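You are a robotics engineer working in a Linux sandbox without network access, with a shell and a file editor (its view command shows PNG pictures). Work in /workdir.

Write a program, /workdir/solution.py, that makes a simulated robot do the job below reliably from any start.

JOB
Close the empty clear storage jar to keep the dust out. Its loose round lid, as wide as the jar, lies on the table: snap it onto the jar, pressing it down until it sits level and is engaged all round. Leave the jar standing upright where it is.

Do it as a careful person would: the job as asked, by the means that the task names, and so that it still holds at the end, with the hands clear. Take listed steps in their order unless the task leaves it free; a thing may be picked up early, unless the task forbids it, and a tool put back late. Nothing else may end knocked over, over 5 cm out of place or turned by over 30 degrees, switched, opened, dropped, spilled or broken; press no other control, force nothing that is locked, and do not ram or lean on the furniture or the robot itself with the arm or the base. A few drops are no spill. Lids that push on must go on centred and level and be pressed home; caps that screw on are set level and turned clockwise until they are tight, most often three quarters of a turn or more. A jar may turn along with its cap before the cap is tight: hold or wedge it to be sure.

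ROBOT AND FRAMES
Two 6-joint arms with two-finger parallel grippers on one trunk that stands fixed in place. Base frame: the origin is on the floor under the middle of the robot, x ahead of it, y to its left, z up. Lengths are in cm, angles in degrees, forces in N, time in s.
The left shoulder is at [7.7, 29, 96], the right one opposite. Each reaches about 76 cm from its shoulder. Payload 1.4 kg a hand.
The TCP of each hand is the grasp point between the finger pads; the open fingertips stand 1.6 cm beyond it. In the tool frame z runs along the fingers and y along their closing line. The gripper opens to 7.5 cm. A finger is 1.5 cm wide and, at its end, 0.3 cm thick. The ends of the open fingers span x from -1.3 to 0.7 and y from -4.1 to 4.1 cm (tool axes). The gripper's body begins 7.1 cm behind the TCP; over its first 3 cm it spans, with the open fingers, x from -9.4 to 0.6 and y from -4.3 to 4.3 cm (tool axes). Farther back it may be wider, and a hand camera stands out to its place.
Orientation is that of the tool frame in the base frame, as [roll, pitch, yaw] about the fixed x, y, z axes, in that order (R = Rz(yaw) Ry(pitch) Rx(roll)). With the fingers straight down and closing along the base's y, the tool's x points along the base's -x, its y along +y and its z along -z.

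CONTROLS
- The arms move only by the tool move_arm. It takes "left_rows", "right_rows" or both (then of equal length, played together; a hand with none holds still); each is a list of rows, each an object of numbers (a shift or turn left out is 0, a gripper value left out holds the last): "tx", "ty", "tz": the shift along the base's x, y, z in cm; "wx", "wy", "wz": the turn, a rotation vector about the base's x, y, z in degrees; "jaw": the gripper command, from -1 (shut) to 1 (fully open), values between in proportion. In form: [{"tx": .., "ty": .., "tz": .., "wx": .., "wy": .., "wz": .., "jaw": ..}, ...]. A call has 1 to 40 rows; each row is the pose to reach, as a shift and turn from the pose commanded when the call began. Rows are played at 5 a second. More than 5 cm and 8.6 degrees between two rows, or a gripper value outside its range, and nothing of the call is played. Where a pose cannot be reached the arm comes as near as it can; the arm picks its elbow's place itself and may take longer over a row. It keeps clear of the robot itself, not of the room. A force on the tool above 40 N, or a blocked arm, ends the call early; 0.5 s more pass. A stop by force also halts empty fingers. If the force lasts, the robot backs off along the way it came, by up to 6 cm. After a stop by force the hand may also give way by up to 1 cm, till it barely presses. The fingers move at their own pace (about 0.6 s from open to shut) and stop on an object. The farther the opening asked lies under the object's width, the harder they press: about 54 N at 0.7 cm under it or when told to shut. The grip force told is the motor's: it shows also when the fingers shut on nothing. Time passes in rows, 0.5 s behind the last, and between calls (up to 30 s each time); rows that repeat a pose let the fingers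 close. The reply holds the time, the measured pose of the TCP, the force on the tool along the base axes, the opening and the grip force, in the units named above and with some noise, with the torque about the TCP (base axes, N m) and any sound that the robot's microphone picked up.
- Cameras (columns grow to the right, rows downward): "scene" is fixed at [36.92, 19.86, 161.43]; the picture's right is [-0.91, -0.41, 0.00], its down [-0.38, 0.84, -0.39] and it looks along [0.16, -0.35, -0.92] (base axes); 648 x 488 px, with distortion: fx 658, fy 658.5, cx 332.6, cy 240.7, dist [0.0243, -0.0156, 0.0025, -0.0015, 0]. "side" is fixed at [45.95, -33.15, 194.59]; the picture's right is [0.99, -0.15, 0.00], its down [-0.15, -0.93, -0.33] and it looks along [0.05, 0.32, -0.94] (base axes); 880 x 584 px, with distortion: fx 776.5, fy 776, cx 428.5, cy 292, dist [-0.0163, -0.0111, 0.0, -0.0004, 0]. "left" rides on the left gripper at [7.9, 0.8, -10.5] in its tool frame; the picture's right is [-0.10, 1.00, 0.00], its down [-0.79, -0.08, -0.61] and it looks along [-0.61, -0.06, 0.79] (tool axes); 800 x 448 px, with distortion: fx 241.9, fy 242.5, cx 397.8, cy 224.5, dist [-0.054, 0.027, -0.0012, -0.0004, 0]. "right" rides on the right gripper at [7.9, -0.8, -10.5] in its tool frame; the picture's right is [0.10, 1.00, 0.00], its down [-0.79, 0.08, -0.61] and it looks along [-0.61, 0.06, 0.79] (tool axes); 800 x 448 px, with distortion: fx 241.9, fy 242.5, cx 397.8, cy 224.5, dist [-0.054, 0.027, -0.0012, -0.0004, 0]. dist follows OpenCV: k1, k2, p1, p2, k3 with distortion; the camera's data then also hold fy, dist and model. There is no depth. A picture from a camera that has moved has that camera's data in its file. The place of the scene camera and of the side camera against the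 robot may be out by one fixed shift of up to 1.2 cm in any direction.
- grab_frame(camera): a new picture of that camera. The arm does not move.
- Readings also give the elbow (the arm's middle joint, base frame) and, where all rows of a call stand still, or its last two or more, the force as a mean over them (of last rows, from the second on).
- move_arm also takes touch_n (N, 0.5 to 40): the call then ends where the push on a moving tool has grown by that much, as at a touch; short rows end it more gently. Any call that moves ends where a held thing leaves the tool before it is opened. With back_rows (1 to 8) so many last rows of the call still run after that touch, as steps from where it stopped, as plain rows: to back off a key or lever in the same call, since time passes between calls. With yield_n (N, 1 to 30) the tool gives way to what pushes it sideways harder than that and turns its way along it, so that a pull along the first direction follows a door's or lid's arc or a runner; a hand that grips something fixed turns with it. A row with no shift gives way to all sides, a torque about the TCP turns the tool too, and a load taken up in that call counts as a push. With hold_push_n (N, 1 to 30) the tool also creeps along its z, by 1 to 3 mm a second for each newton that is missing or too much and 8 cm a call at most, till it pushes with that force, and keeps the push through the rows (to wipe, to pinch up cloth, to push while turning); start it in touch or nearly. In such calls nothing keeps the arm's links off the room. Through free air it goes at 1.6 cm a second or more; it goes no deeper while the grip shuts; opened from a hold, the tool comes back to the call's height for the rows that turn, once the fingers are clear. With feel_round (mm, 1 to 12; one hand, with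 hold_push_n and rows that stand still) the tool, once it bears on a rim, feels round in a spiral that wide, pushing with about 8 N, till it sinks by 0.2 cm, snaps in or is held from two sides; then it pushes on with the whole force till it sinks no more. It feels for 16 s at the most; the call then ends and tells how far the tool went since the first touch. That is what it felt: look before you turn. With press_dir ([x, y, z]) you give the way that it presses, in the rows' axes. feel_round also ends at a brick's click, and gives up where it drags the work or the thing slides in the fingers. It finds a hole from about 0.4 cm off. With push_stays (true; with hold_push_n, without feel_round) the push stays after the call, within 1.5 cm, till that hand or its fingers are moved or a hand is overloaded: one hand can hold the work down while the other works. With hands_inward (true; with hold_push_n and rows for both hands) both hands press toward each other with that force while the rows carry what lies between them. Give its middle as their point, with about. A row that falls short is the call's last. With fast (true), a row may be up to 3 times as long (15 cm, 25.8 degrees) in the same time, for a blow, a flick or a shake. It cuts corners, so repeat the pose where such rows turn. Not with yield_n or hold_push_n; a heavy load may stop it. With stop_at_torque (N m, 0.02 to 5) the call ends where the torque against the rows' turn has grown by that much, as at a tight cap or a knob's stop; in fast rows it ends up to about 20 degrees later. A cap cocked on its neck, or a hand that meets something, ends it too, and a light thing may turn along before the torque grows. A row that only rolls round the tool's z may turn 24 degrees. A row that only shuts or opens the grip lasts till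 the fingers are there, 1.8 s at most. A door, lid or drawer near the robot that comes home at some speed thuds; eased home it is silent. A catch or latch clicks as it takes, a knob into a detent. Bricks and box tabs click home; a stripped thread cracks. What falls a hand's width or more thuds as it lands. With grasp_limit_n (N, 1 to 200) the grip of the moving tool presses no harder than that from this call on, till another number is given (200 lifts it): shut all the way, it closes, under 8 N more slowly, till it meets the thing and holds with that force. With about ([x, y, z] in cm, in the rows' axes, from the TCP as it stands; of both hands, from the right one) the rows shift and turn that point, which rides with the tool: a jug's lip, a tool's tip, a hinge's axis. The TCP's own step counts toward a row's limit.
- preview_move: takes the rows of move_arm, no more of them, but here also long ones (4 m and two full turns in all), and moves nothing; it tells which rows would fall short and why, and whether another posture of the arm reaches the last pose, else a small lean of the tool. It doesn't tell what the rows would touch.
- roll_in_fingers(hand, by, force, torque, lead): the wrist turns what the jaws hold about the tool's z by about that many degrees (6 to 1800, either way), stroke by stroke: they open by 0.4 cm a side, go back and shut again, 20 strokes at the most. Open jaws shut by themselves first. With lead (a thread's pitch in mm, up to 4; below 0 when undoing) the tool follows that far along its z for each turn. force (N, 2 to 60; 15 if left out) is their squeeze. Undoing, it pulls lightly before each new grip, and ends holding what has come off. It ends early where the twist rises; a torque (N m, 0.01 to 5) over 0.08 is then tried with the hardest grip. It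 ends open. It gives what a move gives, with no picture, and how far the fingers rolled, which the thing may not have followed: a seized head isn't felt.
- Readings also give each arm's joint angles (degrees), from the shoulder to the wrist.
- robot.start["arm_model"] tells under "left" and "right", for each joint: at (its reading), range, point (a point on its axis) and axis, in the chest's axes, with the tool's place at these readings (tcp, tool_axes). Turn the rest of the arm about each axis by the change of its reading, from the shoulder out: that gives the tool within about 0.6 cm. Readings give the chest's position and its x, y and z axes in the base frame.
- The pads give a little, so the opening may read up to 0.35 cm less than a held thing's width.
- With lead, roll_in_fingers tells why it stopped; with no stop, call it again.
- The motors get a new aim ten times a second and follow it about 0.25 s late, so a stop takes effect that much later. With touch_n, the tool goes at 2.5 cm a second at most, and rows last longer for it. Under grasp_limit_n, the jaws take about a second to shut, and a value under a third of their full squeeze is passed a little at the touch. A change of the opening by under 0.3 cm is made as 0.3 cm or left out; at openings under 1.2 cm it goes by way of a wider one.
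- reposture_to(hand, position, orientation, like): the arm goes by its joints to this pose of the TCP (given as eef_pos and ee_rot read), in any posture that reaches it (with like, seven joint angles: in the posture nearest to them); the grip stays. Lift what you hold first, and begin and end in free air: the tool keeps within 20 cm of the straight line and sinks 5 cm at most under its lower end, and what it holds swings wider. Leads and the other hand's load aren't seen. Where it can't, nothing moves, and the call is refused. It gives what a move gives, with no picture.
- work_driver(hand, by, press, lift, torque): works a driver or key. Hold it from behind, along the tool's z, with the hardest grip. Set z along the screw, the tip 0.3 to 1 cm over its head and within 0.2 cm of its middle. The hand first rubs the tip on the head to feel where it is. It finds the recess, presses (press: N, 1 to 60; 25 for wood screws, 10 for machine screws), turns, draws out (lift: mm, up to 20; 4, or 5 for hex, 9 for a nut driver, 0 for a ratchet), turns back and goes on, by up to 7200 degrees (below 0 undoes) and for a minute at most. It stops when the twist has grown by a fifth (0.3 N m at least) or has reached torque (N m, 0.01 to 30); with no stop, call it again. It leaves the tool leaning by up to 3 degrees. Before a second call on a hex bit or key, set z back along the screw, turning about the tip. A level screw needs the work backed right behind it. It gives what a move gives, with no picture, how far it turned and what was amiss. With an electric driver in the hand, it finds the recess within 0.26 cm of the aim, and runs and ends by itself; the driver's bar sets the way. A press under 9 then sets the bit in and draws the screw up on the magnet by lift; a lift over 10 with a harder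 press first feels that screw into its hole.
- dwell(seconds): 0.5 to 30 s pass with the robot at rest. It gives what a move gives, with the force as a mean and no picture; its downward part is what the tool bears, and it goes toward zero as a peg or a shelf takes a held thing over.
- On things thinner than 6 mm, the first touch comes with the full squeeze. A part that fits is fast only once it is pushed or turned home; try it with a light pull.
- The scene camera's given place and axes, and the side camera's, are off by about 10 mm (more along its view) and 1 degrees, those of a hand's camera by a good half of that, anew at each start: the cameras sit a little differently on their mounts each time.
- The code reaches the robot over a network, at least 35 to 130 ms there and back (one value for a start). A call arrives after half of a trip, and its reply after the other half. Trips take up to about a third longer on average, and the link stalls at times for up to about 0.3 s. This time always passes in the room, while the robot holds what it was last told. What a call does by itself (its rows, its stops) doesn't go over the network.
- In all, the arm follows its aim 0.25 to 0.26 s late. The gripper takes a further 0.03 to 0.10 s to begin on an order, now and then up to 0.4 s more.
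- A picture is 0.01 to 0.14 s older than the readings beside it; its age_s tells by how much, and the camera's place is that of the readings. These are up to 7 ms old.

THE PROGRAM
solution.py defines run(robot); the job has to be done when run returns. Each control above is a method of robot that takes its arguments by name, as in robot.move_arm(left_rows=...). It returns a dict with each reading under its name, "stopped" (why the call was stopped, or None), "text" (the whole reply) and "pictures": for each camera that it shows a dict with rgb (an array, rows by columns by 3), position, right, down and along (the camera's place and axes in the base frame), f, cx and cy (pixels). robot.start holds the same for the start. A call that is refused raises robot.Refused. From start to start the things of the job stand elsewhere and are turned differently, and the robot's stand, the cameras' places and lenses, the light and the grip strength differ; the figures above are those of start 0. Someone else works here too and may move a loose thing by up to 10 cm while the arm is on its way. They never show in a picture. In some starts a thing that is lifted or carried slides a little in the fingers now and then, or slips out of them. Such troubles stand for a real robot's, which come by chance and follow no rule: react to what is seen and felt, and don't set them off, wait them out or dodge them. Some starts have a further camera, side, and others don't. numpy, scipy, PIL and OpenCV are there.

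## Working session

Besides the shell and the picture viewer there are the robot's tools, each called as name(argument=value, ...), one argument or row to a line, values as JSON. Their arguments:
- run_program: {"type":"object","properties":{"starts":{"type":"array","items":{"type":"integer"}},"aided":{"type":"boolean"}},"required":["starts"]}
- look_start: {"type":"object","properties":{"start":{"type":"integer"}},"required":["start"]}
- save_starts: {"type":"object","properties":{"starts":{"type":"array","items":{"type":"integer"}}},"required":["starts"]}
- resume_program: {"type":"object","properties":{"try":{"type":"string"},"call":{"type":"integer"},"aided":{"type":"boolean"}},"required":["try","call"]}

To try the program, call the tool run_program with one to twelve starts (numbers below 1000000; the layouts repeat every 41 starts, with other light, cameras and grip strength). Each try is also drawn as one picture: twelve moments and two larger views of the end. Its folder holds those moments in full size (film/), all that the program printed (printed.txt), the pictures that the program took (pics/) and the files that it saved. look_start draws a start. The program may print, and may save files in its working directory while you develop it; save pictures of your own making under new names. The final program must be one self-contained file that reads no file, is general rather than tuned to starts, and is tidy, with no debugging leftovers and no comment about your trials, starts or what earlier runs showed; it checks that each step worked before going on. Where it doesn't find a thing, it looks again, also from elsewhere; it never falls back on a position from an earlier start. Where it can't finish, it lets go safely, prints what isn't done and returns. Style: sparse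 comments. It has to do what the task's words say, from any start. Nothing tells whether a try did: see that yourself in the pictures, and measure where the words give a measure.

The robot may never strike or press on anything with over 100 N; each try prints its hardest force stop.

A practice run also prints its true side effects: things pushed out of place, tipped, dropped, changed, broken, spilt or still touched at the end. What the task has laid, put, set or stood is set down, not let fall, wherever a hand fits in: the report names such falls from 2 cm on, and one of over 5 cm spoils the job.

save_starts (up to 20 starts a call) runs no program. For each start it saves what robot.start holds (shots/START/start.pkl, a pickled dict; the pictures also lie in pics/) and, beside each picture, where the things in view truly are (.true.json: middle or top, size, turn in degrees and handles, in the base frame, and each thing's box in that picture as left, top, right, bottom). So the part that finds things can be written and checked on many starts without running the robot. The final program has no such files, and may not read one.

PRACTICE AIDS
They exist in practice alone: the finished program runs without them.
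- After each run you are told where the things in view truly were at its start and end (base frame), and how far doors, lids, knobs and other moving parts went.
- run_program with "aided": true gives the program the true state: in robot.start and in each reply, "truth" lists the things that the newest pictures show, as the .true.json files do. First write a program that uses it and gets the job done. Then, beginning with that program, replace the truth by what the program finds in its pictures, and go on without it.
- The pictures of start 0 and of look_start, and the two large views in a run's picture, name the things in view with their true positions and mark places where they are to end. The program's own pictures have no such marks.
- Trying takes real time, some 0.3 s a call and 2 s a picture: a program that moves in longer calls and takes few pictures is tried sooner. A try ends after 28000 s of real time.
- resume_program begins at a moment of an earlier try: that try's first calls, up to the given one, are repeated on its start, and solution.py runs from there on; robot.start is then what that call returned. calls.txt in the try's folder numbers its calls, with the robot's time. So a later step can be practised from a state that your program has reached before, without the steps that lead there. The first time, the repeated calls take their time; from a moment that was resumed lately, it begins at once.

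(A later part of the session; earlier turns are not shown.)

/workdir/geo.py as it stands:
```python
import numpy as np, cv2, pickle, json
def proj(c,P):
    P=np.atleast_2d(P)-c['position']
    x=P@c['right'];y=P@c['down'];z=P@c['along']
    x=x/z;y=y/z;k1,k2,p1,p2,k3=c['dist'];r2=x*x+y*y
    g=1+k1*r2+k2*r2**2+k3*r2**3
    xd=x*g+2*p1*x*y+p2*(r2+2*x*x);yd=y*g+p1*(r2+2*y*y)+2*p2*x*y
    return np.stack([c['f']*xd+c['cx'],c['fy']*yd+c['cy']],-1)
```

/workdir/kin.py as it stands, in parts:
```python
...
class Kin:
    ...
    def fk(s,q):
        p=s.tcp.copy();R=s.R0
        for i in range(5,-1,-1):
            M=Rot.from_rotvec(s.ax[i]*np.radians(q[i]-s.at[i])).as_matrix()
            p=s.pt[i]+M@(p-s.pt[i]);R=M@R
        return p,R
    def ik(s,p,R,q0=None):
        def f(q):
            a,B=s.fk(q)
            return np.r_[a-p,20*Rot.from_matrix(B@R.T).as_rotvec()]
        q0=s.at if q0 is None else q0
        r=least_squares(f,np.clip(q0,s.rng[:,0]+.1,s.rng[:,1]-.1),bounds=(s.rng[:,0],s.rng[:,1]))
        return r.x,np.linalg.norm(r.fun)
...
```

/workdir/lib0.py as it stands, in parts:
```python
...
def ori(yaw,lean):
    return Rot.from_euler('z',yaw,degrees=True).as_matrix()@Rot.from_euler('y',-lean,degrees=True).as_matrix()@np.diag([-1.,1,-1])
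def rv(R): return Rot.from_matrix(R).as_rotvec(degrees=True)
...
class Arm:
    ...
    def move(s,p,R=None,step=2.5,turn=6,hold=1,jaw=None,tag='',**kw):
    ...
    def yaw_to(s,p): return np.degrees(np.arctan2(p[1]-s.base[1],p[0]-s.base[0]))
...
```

View /workdir/runs/003_start1/film.png

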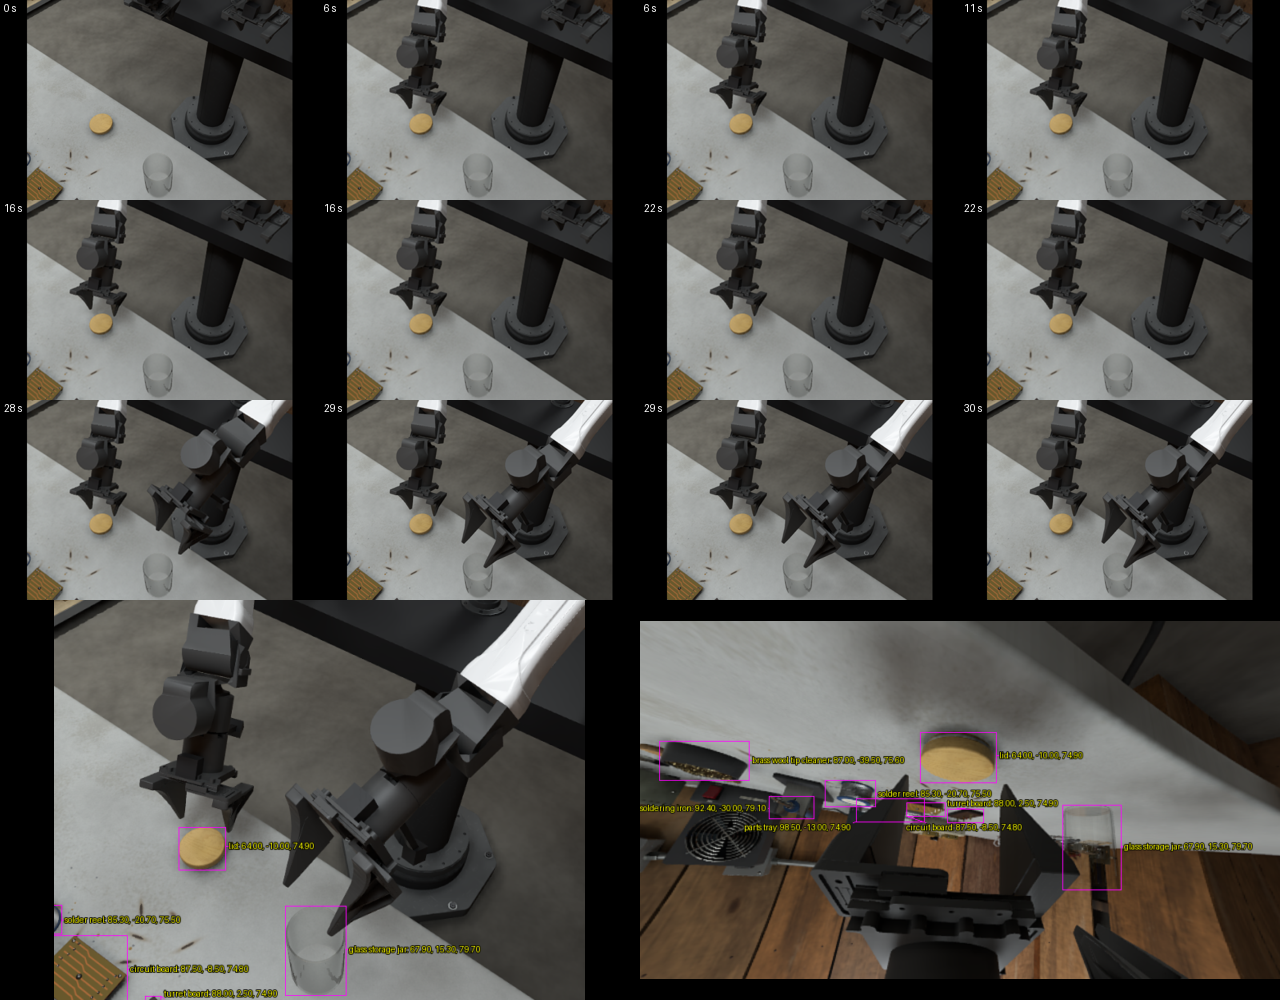

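```bash
cd /workdir; cat > mont.py <<'E'
import sys,cv2,numpy as np,glob
# usage: mont.py out cols scale files...   (hand pictures are turned upright)
out,cols,sc=sys.argv[1],int(sys.argv[2]),float(sys.argv[3])
ims=[]
for f in sys.argv[4:]:
    im=cv2.imread(f)
    if 'left' in f or 'right' in f: im=im[::-1,::-1].copy()
    im=cv2.resize(im,(int(800*sc),int(448*sc)),interpolation=cv2.INTER_AREA if sc<1 else cv2.INTER_CUBIC)
    cv2.putText(im,f.split('/')[-1][:-4],(5,18),0,0.6,(0,255,255),2);ims.append(im)
while len(ims)%cols: ims.append(np.zeros_like(ims[0]))
cv2.imwrite(out,np.vstack([np.hstack(ims[i:i+cols]) for i in range(0,len(ims),cols)]))
E
P=runs/003_start1/pics; python3 mont.py pics/a.png 2 1 $P/002_right.png $P/028_left.png $P/004_right.png $P/031_left.png $P/007_right.png $P/033_left.png
```

```text
(no output)
```

View /workdir/pics/a.png

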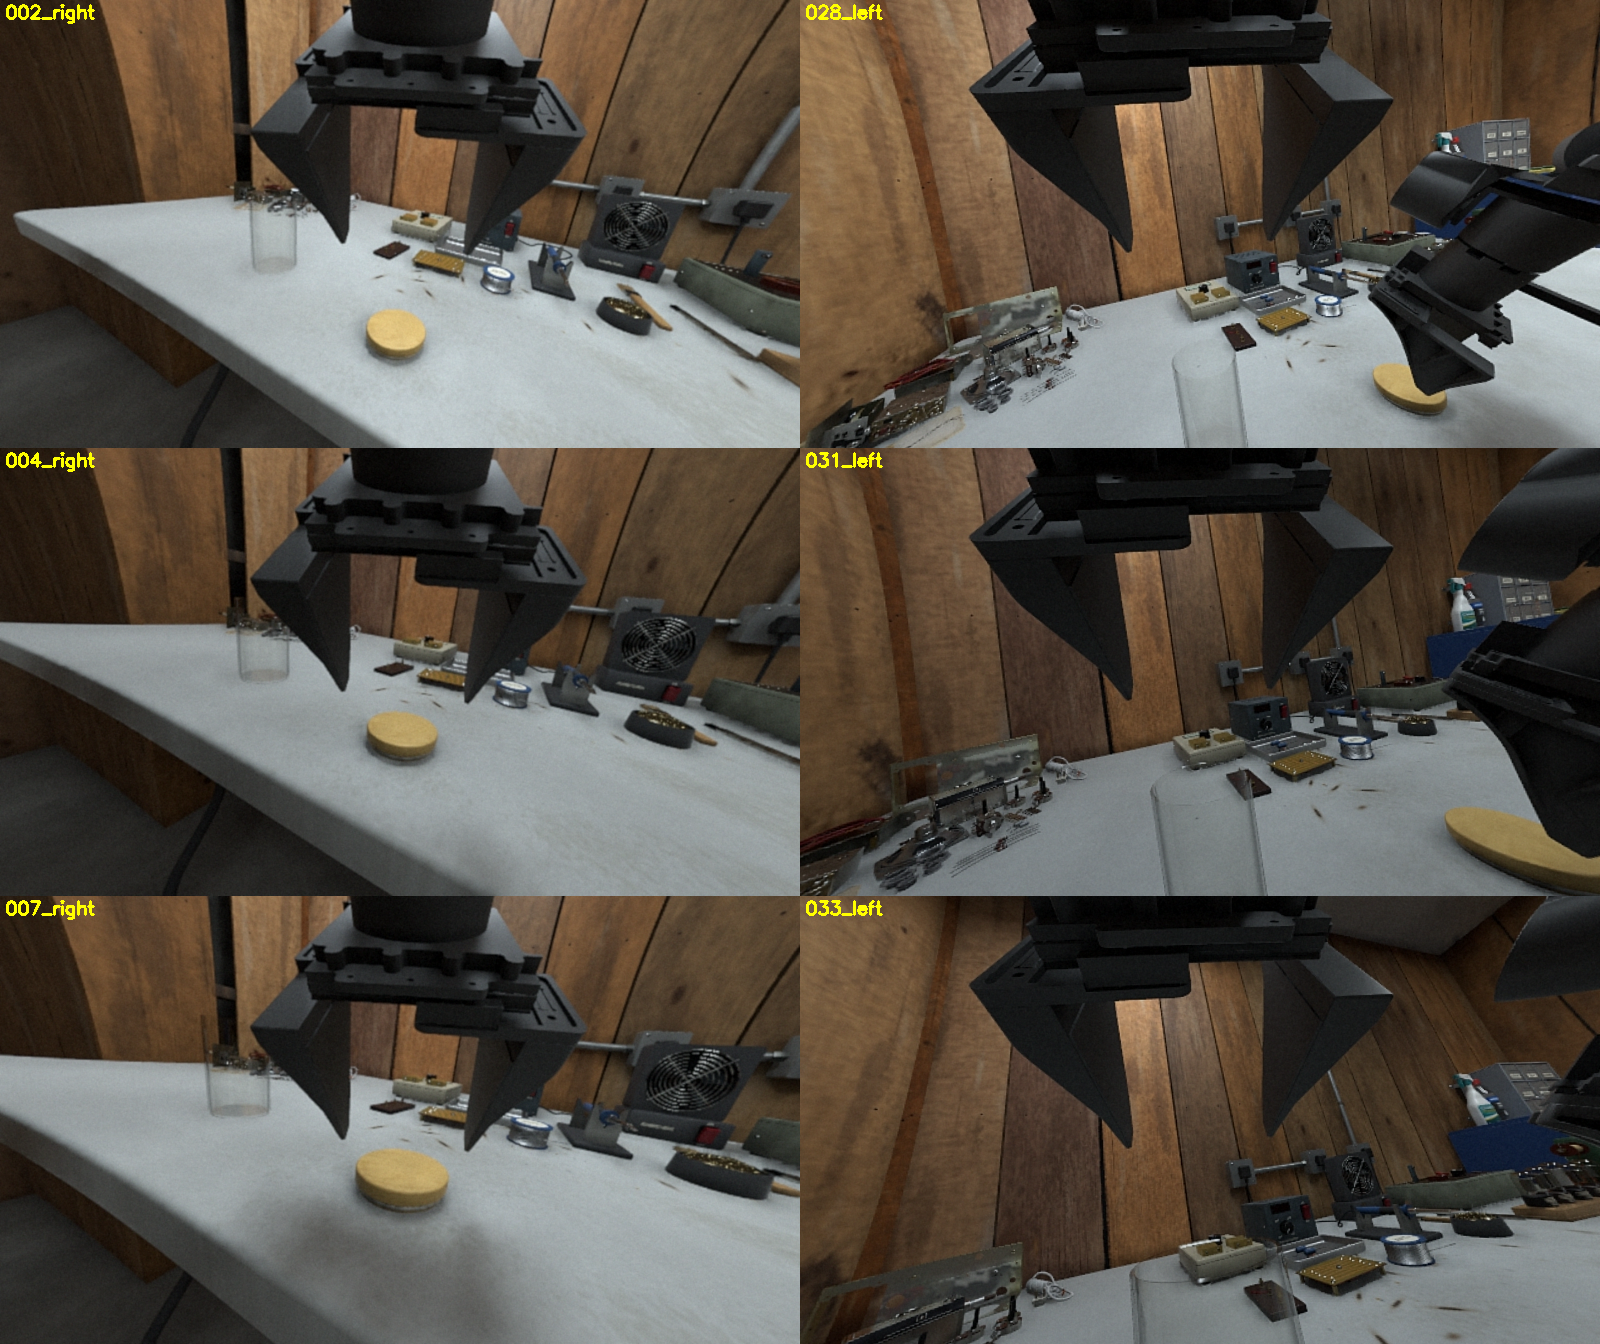

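```bash
cd /workdir; cat > t1.py <<'E'
from geo import *
L=pickle.load(open('runs/003_start1/log.pkl','rb'))
a=np.linspace(0,2*np.pi,60)
circ=lambda c,r,z:np.c_[c[0]+r*np.cos(a),c[1]+r*np.sin(a),z+0*a]
ims=[]
for e in L:
    if e[0]=='pic' and e[1] in('left','right'):
        if not ims: print(e[2].keys(), e[2]['pictures'].keys())
        c=e[2]['pictures'][e[1]]
        im=c['rgb'][:,:,::-1].copy()
        ctr=proj(c,np.array([64,-10,75]) if e[1]=='right' else np.array([67.9,15.3,84]))[0]
        S=4;W=130;H=80
        x0,y0=int(ctr[0]-W/2-15),max(0,int(ctr[1]-H/2-15))
        crop=cv2.resize(im[y0:y0+H+30,x0:x0+W+30],None,fx=S,fy=S,interpolation=cv2.INTER_CUBIC)
        for cc,z in (((64,-10),75.8),((64,-10),74.8),((67.9,15.3),85.5),((67.9,15.3),74)):
            for p in proj(c,circ(cc,3.5,z)): cv2.circle(crop,(int((p[0]-x0+.5)*S),int((p[1]-y0+.5)*S)),1,(0,0,255),-1)
        ims.append(crop[::-1,::-1])
cv2.imwrite('pics/a.png',np.vstack([np.hstack(ims[:3]),np.hstack(ims[3:])]))
E
python3 t1.py
```

```text
dict_keys(['stopped', 'text', 'taken', 'truth', 'pictures']) dict_keys(['right'])
```

View /workdir/pics/a.png

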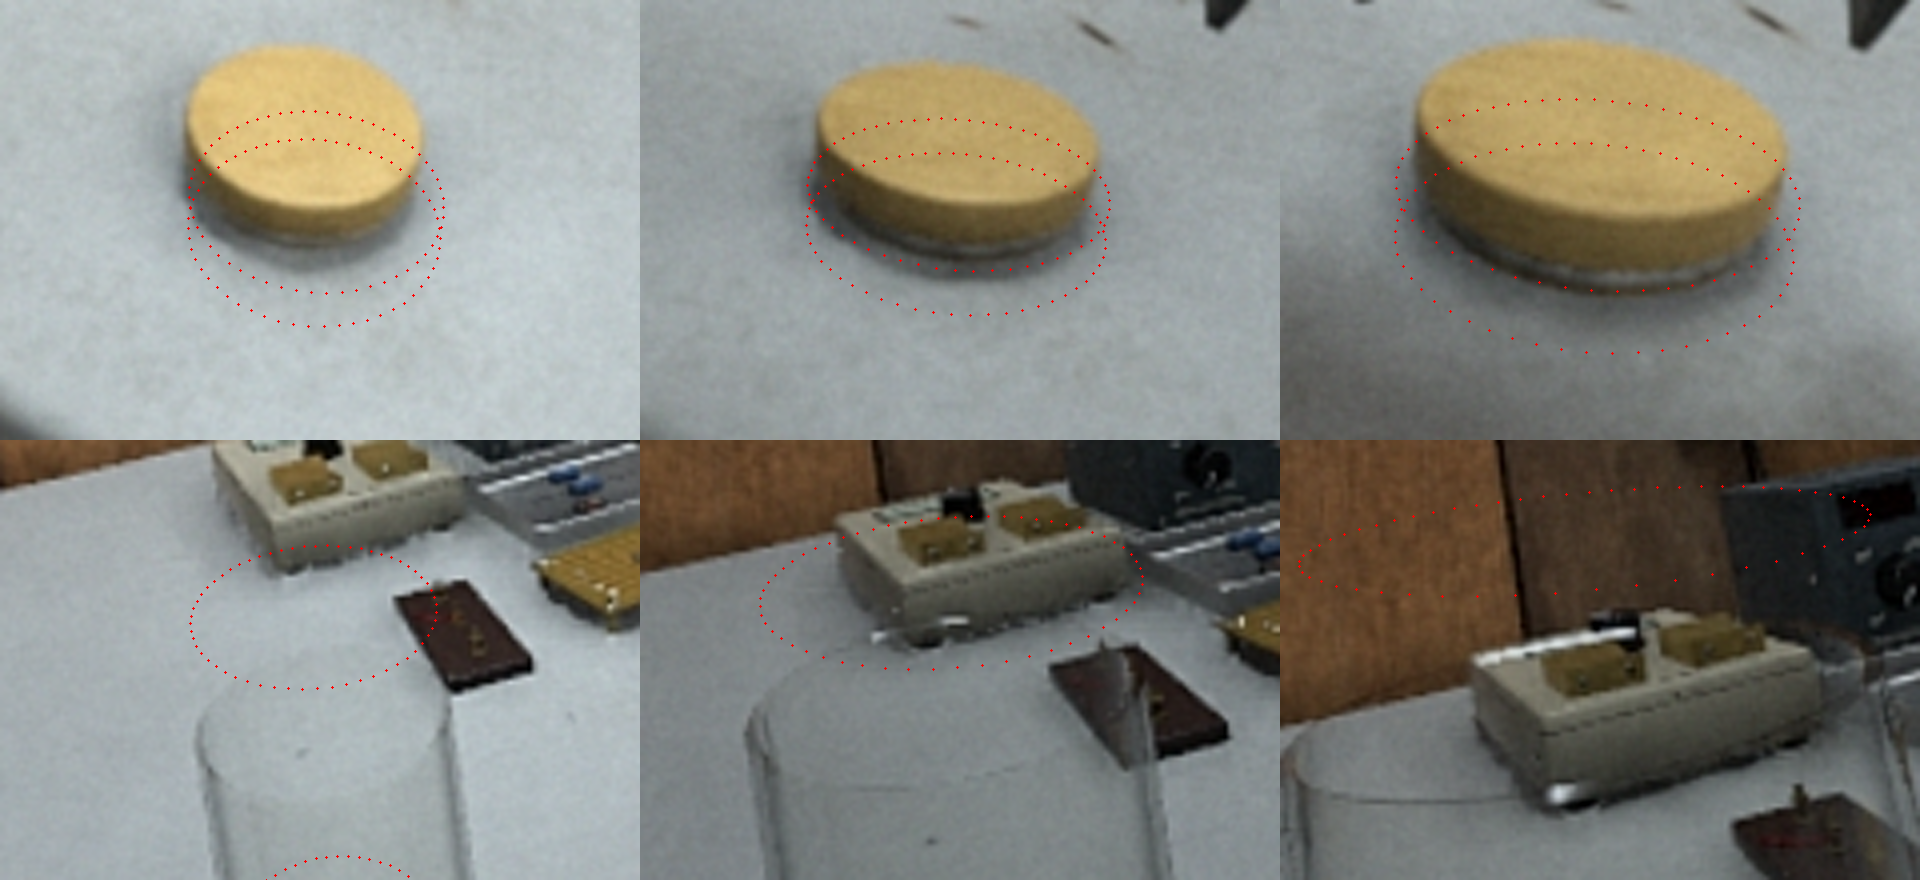

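```bash
cd /workdir; cat > t2.py <<'E'
from geo import *
ims=[];rows=[]
for side in ('left','right'):
  ims=[]
  for s in range(0,12):
    d=pickle.load(open(f'shots/{s}/start.pkl','rb'))
    c=d['pictures'][side]
    from scipy.spatial.transform import Rotation as Rot
    R=Rot.from_euler('xyz',d[side+'_ee_rot'],degrees=True).as_matrix();p=np.array(d[side+'_eef_pos'])
    if s<4: print(side,np.round(R.T@(c['position']-p),2),np.round(R.T@c['right'],3),np.round(R.T@c['along'],3),c['cx'],c['cy'],c['dist'])
    im=cv2.resize(c['rgb'][170:250,300:500,::-1],None,fx=3,fy=3,interpolation=cv2.INTER_CUBIC)
    im=(255*(im/255.)**0.6).astype(np.uint8)
    for y in(-3.75,3.75):
        for x,z in((0,0),(0.7,1.6),(0,1.6)):
            u=proj(c,p+R@np.array([x,y,z]))[0]
            cv2.circle(im,(int((u[0]-300+.5)*3),int((u[1]-170+.5)*3)),2,(0,0,255),-1)
    ims.append(im)
  rows+= [np.hstack(ims[i:i+3]) for i in (0,3)]
cv2.imwrite('pics/a.png',np.vstack(rows))
E
python3 t2.py
```

```text
left [  7.92   0.79 -10.53] [-0.098  0.995  0.001] [-0.608 -0.06   0.791] 397.8 224.5 [-0.054   0.027  -0.0012 -0.0004  0.    ]
left [  7.92   0.79 -10.55] [-0.099  0.995  0.001] [-0.608 -0.061  0.791] 397.8 224.5 [-0.054   0.027  -0.0012 -0.0004  0.    ]
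left [  7.92   0.76 -10.52] [-0.097  0.995 -0.   ] [-0.609 -0.059  0.791] 397.8 224.5 [-0.054   0.027  -0.0012 -0.0004  0.    ]
left [  7.92   0.78 -10.5 ] [-0.098  0.995 -0.001] [-0.61  -0.059  0.79 ] 397.8 224.5 [-0.054   0.027  -0.0012 -0.0004  0.    ]
right [  7.9   -0.84 -10.46] [0.099 0.995 0.   ] [-0.608  0.06   0.791] 397.8 224.5 [-0.054   0.027  -0.0012 -0.0004  0.    ]
right [  7.9   -0.73 -10.49] [0.097 0.995 0.   ] [-0.608  0.059  0.792] 397.8 224.5 [-0.054   0.027  -0.0012 -0.0004  0.    ]
right [  7.98  -0.83 -10.46] [ 0.099  0.995 -0.001] [-0.608  0.061  0.791] 397.8 224.5 [-0.054   0.027  -0.0012 -0.0004  0.    ]
right [  7.89  -0.74 -10.49] [0.096 0.995 0.   ] [-0.61   0.059  0.79 ] 397.8 224.5 [-0.054   0.027  -0.0012 -0.0004  0.    ]
```

View /workdir/pics/a.png

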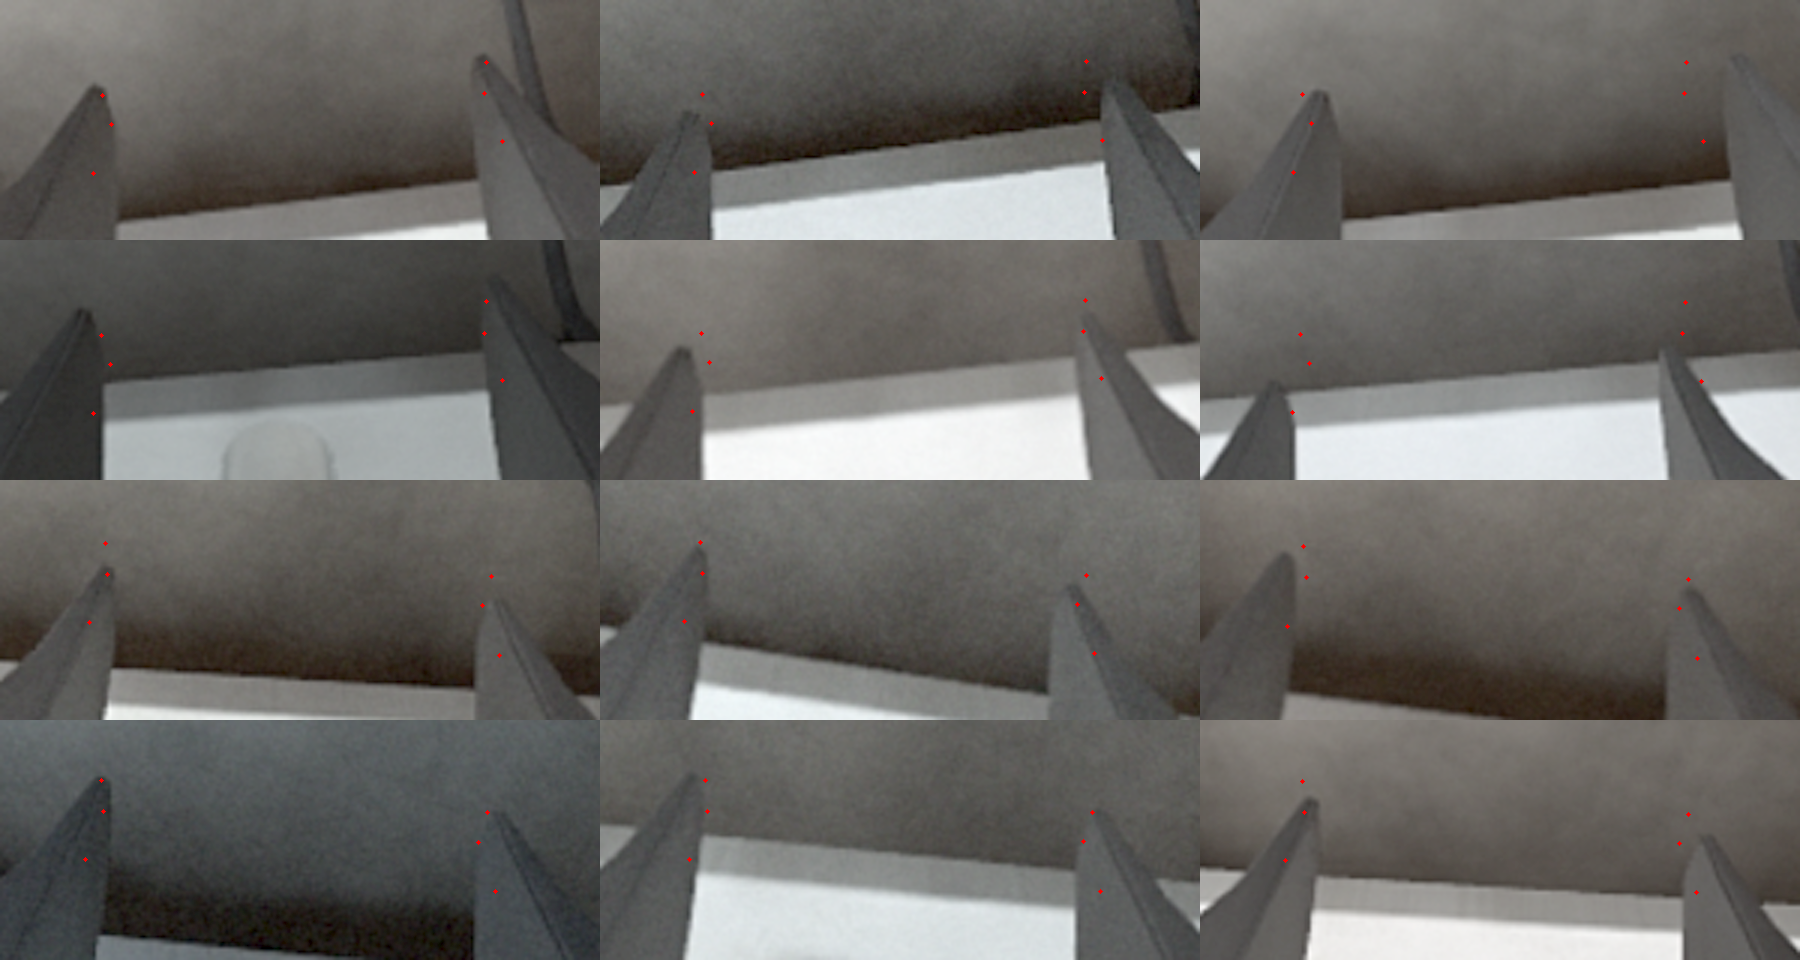

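```bash
cd /workdir; cat > vis0.py <<'E'
import numpy as np, cv2
from scipy.spatial.transform import Rotation as Rot
from scipy.optimize import least_squares
from scipy.ndimage import gaussian_filter1d, map_coordinates
RAD=3.5; DISC=1.0
def unit(v): return v/np.linalg.norm(v,axis=-1,keepdims=True)
class View:
    def __init__(s,c,pos=None,axes=None):
        s.rgb=c['rgb'].astype(np.float32)
        s.K=np.array([[c['f'],0,c['cx']],[0,c.get('fy',c['f']),c['cy']],[0,0,1.]])
        s.dist=np.array(c.get('dist',np.zeros(5)),float)
        s.pos=np.array(c['position'],float) if pos is None else pos
        s.axes=Rot.from_matrix(np.c_[c['right'],c['down'],c['along']]).as_matrix() if axes is None else axes
        s.grey=s.rgb.mean(2); s.warm=s.rgb[...,0]-s.rgb[...,2]
    def project(s,P):
        Q=(np.asarray(P)-s.pos)@s.axes
        z=np.maximum(Q[...,2],1e-3);x=Q[...,0]/z;y=Q[...,1]/z
        k1,k2,p1,p2,k3=s.dist;r2=x*x+y*y;g=1+r2*(k1+r2*(k2+r2*k3))
        return np.stack([s.K[0,0]*(x*g+2*p1*x*y+p2*(r2+2*x*x))+s.K[0,2],s.K[1,1]*(y*g+p1*(r2+2*y*y)+2*p2*x*y)+s.K[1,2]],-1)
    def rays(s,uv):
        n=cv2.undistortPointsIter(np.array(uv,float).reshape(-1,1,2),s.K,s.dist,None,None,(3,30,1e-9)).reshape(-1,2)
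        return unit(np.c_[n,np.ones(len(n))])@s.axes.T
def sample(img,uv):
    return map_coordinates(img,[uv[...,1],uv[...,0]],order=1,mode='nearest')
def frame(n):
    a=unit(np.cross(n,[0.31,0.95,0.02]));return np.c_[a,np.cross(n,a),n]
def peak(S,offs):
    i=np.clip(S.argmax(1),1,S.shape[1]-2);k=np.arange(len(S))
    a,b,c=S[k,i-1],S[k,i],S[k,i+1]
    d=np.clip(0.5*(a-c)/np.minimum(a-2*b+c,-1e-6),-1,1)
    return offs[i]+d*(offs[1]-offs[0]),b
def lid_marks(v,c,n,disc=DISC,rnd=0.1):
    """Points of the lid's outline in its own frame, their tangents, outward directions and kinds."""
    B=frame(n);a=np.linspace(0,2*np.pi,120,endpoint=False)
    e=np.c_[np.cos(a),np.sin(a),0*a];t=np.c_[-np.sin(a),np.cos(a),0*a];z=np.array([0,0,1.])
    eye=(v.pos-c)@B;near=e@eye>RAD
    out=[]
    for h,sg in((-rnd,1),(-disc+rnd,-1)):
        P=e*(RAD-rnd)+z*h
        m=unit(np.cross(t,eye-P));m*=np.sign(m[:,2:]*sg)
        ok=(m*e).sum(1)>0
        out.append(((P+rnd*m)[ok],t[ok],m[ok],np.full(ok.sum(),0 if sg>0 else 1)))
    if eye[2]>1.5:
        ok=e@eye>RAD+0.15*np.linalg.norm(eye)
        out.append(((e*(RAD-0.3*rnd)-z*0.3*rnd)[ok],t[ok],-z+0*e[ok],np.full(ok.sum(),2)))
    a0=np.arctan2(eye[1],eye[0]);da=np.arccos(RAD/np.hypot(*eye[:2]))
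    for b in(a0-da,a0+da):
        m=np.array([np.cos(b),np.sin(b),0]);h=np.linspace(-disc+.2,-.2,5)[:,None]
        out.append((m*RAD+z*h,z+0*h,m+0*h,np.zeros(5,int)))
    return [np.concatenate(x) for x in zip(*out)]
def normals(v,P,T,M):
    u=v.project(P);t=unit(v.project(P+0.01*T)-u);N=np.c_[t[:,1],-t[:,0]]
    return u,N*np.sign(((v.project(P+0.01*M)-u)*N).sum(1))[:,None]
def fit_lid(v,c,n,widths=(8,5,3,2.5,2),disc=DISC,rnd=0.1,tilt_sd=10.,dbg=None):
    n0=n
    for w in widths:
        B=frame(n);P,T,M,kind=lid_marks(v,c,n,disc,rnd)
        u,N=normals(v,c+P@B.T,T@B.T,M@B.T)
        offs=np.arange(-w-3,w+3.01,0.25);uv=u[:,None]+offs[:,None]*N[:,None]
        warm,grey=sample(v.warm,uv),sample(v.grey,uv)
        prof=np.where(kind[:,None]==2,grey,warm)
        S=-gaussian_filter1d(prof,2.5,axis=1,order=1)[:,12:-12]*4
        d,st=peak(S,offs[12:-12])
        ok=(st>3)&(np.abs(d)<w-0.2)
        if ok.sum()<20: return None
        q=u+d[:,None]*N
        def res(x):
            Bx=Rot.from_rotvec(B[:,:2]@x[3:]).as_matrix()@B
            r=((v.project(c+x[:3]+P[ok]@Bx.T)-q[ok])*N[ok]).sum(1)
            return np.r_[r,(Bx[:,2]-n0)/np.radians(tilt_sd)]
        x=least_squares(res,np.zeros(5),loss='cauchy',f_scale=max(0.4,w/5)).x
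        r=res(x)[:-3];c=c+x[:3];n=Rot.from_rotvec(B[:,:2]@x[3:]).apply(n)
    if dbg is not None: dbg.update(q=q[ok],r=r,kind=kind[ok])
    return c,n,np.sum(np.abs(r)<0.8)/len(P),np.sqrt(np.mean(np.minimum(r*r,1)))
def lid_blobs(v,least=150):
    rgb=cv2.GaussianBlur(v.rgb,(0,0),1.0)
    hsv=cv2.cvtColor(rgb/255,cv2.COLOR_RGB2HSV)
    m=(hsv[...,0]>26)&(hsv[...,0]<62)&(hsv[...,1]>0.26)&(hsv[...,2]>0.3)
    m=cv2.morphologyEx(m.astype(np.uint8),cv2.MORPH_OPEN,np.ones((3,3)))
    n,lab,st,ce=cv2.connectedComponentsWithStats(m)
    return [(ce[i],lab==i) for i in range(1,n) if st[i,4]>=least]
def fingertips(v,guess):
    """Pixel of each fingertip, for fingers that are dark against the table."""
    g=cv2.GaussianBlur(v.grey,(0,0),0.5);out=[]
    for (x,y),sg in zip(guess,(-1,1)):
        x0,y0=int(x)-35,int(y)-30;c=g[y0:y0+75,x0:x0+70]
        lo,hi=np.percentile(c,3),np.percentile(c,60)
        big=cv2.resize(c,None,fx=4,fy=4,interpolation=cv2.INTER_LINEAR)
        n,lab,st,_=cv2.connectedComponentsWithStats(cv2.morphologyEx((big<(lo+hi)/2).astype(np.uint8),cv2.MORPH_OPEN,np.ones((5,5))))
        k=np.bincount(lab[-1][lab[-1]>0],minlength=1).argmax()
        ys,xs=np.nonzero(lab==k);top=ys.min()
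        near=ys<top+12
        out.append([x0+(xs[near].mean()+.5)/4-.5,y0+top/4-.5])
    return np.array(out)
E
cat > t3.py <<'E'
from vis0 import *
import pickle
np.set_printoptions(precision=3,suppress=True)
L=pickle.load(open('runs/003_start1/log.pkl','rb'))
ims=[]
for e in L:
    if e[0]=='pic' and e[1]=='right':
        v=View(e[2]['pictures']['right']);t=np.array([64,-10,75.8])
        u=v.project(t);b=min(lid_blobs(v),key=lambda b:np.linalg.norm(b[0]-u))
        c=v.pos+v.rays(b[0])[0]*np.linalg.norm(t-v.pos)+[0,0,.5]
        for disc,rnd in((1,.05),(1,.15),(0.9,.1),(1.1,.1),(1.2,.1),(1,.1)):
            d={};r=fit_lid(v,c,np.array([0,0,1.]),disc=disc,rnd=rnd,dbg=d);print(disc,rnd,r[0],np.degrees(r[1][:2]),np.array(r[2:]),np.array([np.median(d['r'][d['kind']==k]) for k in range(3)]))
        x0,y0=int(b[0][0]-60),int(b[0][1]-45);S=5
        crop=cv2.resize(v.rgb[y0:y0+90,x0:x0+120,::-1].astype(np.uint8),None,fx=S,fy=S,interpolation=cv2.INTER_CUBIC)
        for p,rr in zip(d['q'],d['r']): cv2.circle(crop,(int((p[0]-x0+.5)*S),int((p[1]-y0+.5)*S)),1,(0,0,255) if abs(rr)>.5 else (255,0,0),-1)
        ims.append(crop[::-1,::-1])
cv2.imwrite('pics/a.png',np.hstack(ims))
E
python3 t3.py
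```

```text
1 0.05 [66.023 -8.722 76.415] [-1.957 -4.26 ] [0.972 0.306] [-0.045  0.156 -0.061]
1 0.15 [65.892 -8.773 76.536] [-2.249 -4.336] [0.966 0.323] [-0.012 -0.009 -0.005]
0.9 0.1 [65.909 -8.767 76.499] [-2.199 -4.365] [0.921 0.368] [-0.004 -0.296  0.156]
1.1 0.1 [66.021 -8.723 76.433] [-2.183 -4.332] [0.91  0.377] [-0.046  0.527 -0.12 ]
1.2 0.1 [66.104 -8.685 76.37 ] [-2.452 -4.305] [0.852 0.433] [-0.051  0.713 -0.147]
1 0.1 [65.96  -8.746 76.473] [-2.105 -4.295] [0.972 0.302] [-0.025  0.051 -0.031]
1 0.05 [65.637 -9.267 76.47 ] [-1.842 -4.278] [0.983 0.248] [ 0.026 -0.138  0.029]
1 0.15 [65.487 -9.326 76.564] [-1.971 -4.334] [0.977 0.338] [ 0.017 -0.328  0.138]
0.9 0.1 [65.552 -9.299 76.519] [-1.94  -4.319] [0.808 0.492] [ 0.019 -0.91   0.133]
1.1 0.1 [65.668 -9.258 76.479] [-1.899 -4.337] [0.972 0.307] [-0.015  0.171 -0.159]
1.2 0.1 [65.749 -9.225 76.441] [-2.115 -4.351] [0.826 0.462] [-0.037  0.999 -0.214]
1 0.1 [65.559 -9.297 76.518] [-1.904 -4.295] [0.989 0.279] [ 0.023 -0.239  0.086]
1 0.05 [65.491 -9.44  76.32 ] [-2.101 -4.457] [0.972 0.31 ] [ 0.025 -0.129  0.144]
1 0.15 [65.387 -9.481 76.381] [-2.378 -4.58 ] [0.892 0.437] [ 0.036 -0.456  0.344]
0.9 0.1 [65.449 -9.458 76.35 ] [-2.18  -4.533] [0.733 0.534] [ 0.038 -1.306  0.15 ]
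1.1 0.1 [65.514 -9.432 76.338] [-2.06  -4.406] [0.96  0.339] [ 0.016  0.184 -0.233]
1.2 0.1 [65.563 -9.414 76.317] [-2.208 -4.473] [0.795 0.518] [-0.051  1.307 -0.321]
1 0.1 [65.437 -9.462 76.351] [-2.236 -4.524] [0.955 0.361] [ 0.041 -0.302  0.226]
```

View /workdir/pics/a.png

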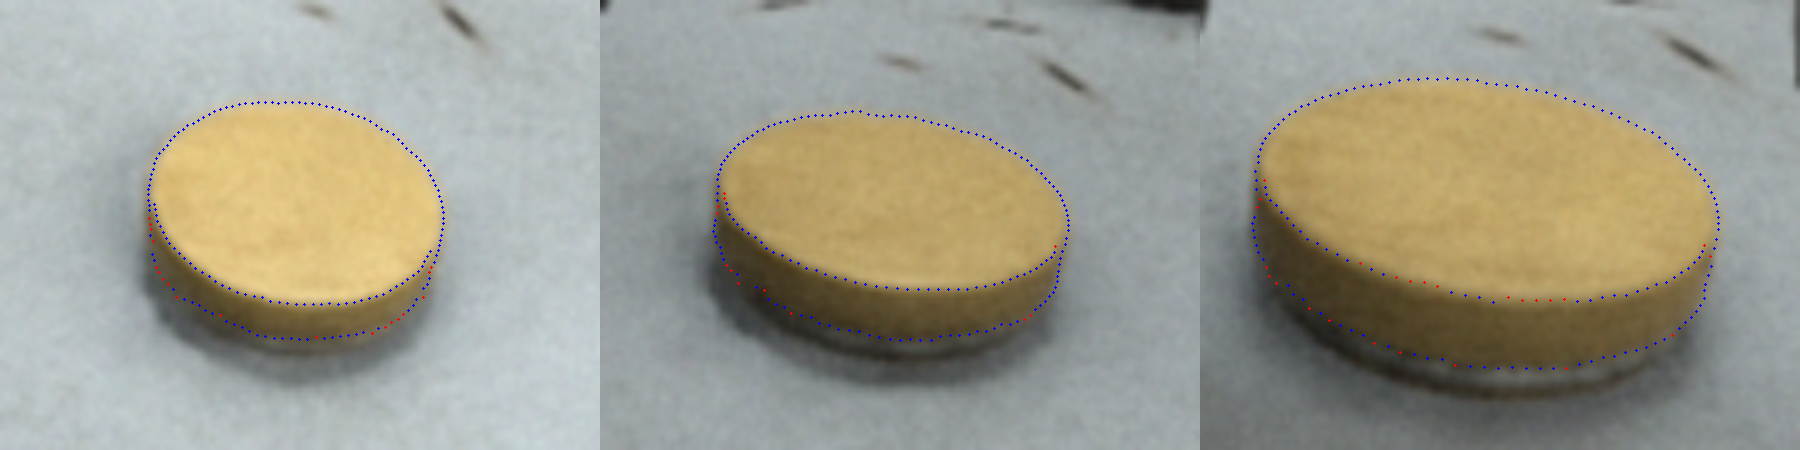

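```bash
cd /workdir; cat > exp.py <<'E'
def run(robot):
    for side in ('right','left'):
        A=Arm(robot,side);k=Kin(robot.start,side)
        p=np.array([64,-10 if side=='right' else 15,93.]);y=A.yaw_to(p)
        A.move(p,ori(y,45))
        q0,_=k.ik(A.cp,A.cR,A.q[k.keep]);q=q0.copy()
        def cmd(qs,tag):
            rows=[]
            for q in qs:
                a,B=k.fk(q);rows.append(dict(zip(('tx','ty','tz','wx','wy','wz'),map(float,np.r_[a-A.cp,rv(B@A.cR.T)]))))
            A.rows(rows);A.cp,A.cR=a,B
            qm,_=k.ik(A.p,A.R,q)
            print(tag,'cmd',q-q0,'meas',qm-q0,'err',qm-q,'p',A.p-a,'F',A.F)
        sg=np.array([1,1,1,-1,1,1.])
        for s in [1,2,3,2.6,2.2,1.8,1.4,1,.6,.2,0,0,.4,.8,1.2,1.6,2.0]:
            cmd([q0+s*sg]*1,'step')
        for s in [0,.3,.1,1.,-1,0]:
            t=q0+s*sg
            cmd([t+a*sg for a in (1.2,1.2,-.9,-.9,.65,.65,-.45,-.45,.3,.3,-.15,0)],'dither')
        A.move(p+[-25,0,5],ori(y,10))
E
cat lib0.py kin.py exp.py > solution.py
```

```text
(no output)
```

run_program(
  starts=[2],
)

```text
start 2: the program ran to its end; ended at 79 s after 50 calls; force stops 0; side effects: none; picture: runs/004_start2/film.png
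truly, at the start (base frame, cm): glass storage jar middle [58.4, 13.3, 79.7], turned -157.0 degrees; lid middle [64.0, -5.0, 74.9], turned -90.0 degrees
truly, at the end (base frame, cm): glass storage jar middle [58.4, 13.3, 79.7], turned -157.0 degrees; lid middle [64.0, -5.0, 74.9], turned -90.0 degrees
.56  0.98 -0.73  1.21  0.87] err [ 0.29  0.96  0.38 -0.13  0.61  0.27] p [-0.21 -0.09 -1.19] F [ 0.2 -0.6 -2.6]
step cmd [ 0.2  0.2  0.2 -0.2  0.2  0.2] meas [ 0.5   1.12  0.71 -0.43  0.81  0.44] err [ 0.3   0.92  0.51 -0.23  0.61  0.24] p [-0.21 -0.1  -1.22] F [-1.5  0.2 -2.3]
step cmd [0. 0. 0. 0. 0. 0.] meas [ 0.26  0.83  0.45 -0.18  0.51  0.12] err [ 0.26  0.83  0.45 -0.18  0.51  0.12] p [-0.19 -0.09 -1.1 ] F [11.7 -3.6  0. ]
step cmd [0. 0. 0. 0. 0. 0.] meas [0.26 0.93 0.27 0.   0.51 0.12] err [0.26 0.93 0.27 0.   0.51 0.12] p [-0.19 -0.09 -1.12] F [ 2.  -0.9 -0.8]
step cmd [ 0.4  0.4  0.4 -0.4  0.4  0.4] meas [ 0.39  0.87  0.66 -0.62  0.57  0.28] err [-0.01  0.47  0.26 -0.22  0.17 -0.12] p [-0.03  0.08 -0.59] F [ 8.2 -2.1  1.7]
step cmd [ 0.8  0.8  0.8 -0.8  0.8  0.8] meas [ 0.62  0.96  1.1  -1.16  0.63  0.44] err [-0.18  0.16  0.3  -0.36 -0.17 -0.36] p [ 0.04  0.16 -0.28] F [ 6.6 -1.1  1.6]
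step cmd [ 1.2  1.2  1.2 -1.2  1.2  1.2] meas [ 1.08  1.    1.26 -1.35  1.09  0.92] err [-0.12 -0.2   0.06 -0.15 -0.11 -0.28] p [0.07 0.1  0.2 ] F [ 3.2 -0.6  2.2]
step cmd [ 1.6  1.6  1.6 -1.6  1.6  1.6] meas [ 1.33  1.07  1.8  -1.47  1.03  1.4 ] err [-0.27 -0.53  0.2   0.13 -0.57 -0.2 ] p [-0.04  0.15  0.36] F [-2.5  2.  -0.3]
step cmd [ 2.  2.  2. -2.  2.  2.] meas [ 1.74  1.09  1.88 -1.85  1.63  1.91] err [-0.26 -0.91 -0.12  0.15 -0.37 -0.09] p [0.12 0.14 0.96] F [ 1.5 -0.7  1.8]
dither cmd [0. 0. 0. 0. 0. 0.] meas [ 0.    0.41  0.14 -0.05 -0.07 -0.07] err [ 0.    0.41  0.14 -0.05 -0.07 -0.07] p [-0.06  0.   -0.5 ] F [10.9 -3.4  1. ]
dither cmd [ 0.3  0.3  0.3 -0.3  0.3  0.3] meas [0.36 0.4  0.2  0.   0.39 0.4 ] err [ 0.06  0.1  -0.1   0.3   0.09  0.1 ] p [-0.08 -0.02 -0.11] F [-1.8  1.4 -1.5]
dither cmd [ 0.1  0.1  0.1 -0.1  0.1  0.1] meas [0.17 0.32 0.37 0.01 0.19 0.19] err [0.07 0.22 0.27 0.11 0.09 0.09] p [-0.16 -0.01 -0.44] F [ 7.7 -2.4  0.7]
dither cmd [ 1.  1.  1. -1.  1.  1.] meas [ 1.11  0.95  1.34 -0.88  1.03  0.87] err [ 0.11 -0.05  0.34  0.12  0.03 -0.13] p [-0.19 -0.04 -0.2 ] F [ 3.2 -1.1  0.1]
dither cmd [-1. -1. -1.  1. -1. -1.] meas [-0.84 -1.09 -1.23  1.23 -0.73 -1.  ] err [ 0.16 -0.09 -0.23  0.23  0.27  0.  ] p [-0.02 -0.09  0.2 ] F [-0.3  0.5  1.3]
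dither cmd [0. 0. 0. 0. 0. 0.] meas [0.   0.21 0.44 0.05 0.3  0.  ] err [0.   0.21 0.44 0.05 0.3  0.  ] p [-0.17  0.13 -0.52] F [-3.2  0.8 -1.2]
 left t=78.5 cmd [39. 15. 98.] err [ 0.26  0.17 -0.35] rot [ 0.12  0.07 -0.28] F [ 4.9 -2.5  1.6] T [ 0.03 -0.07 -0.01] w 7.51 gf 0.0 stop None pics []
```

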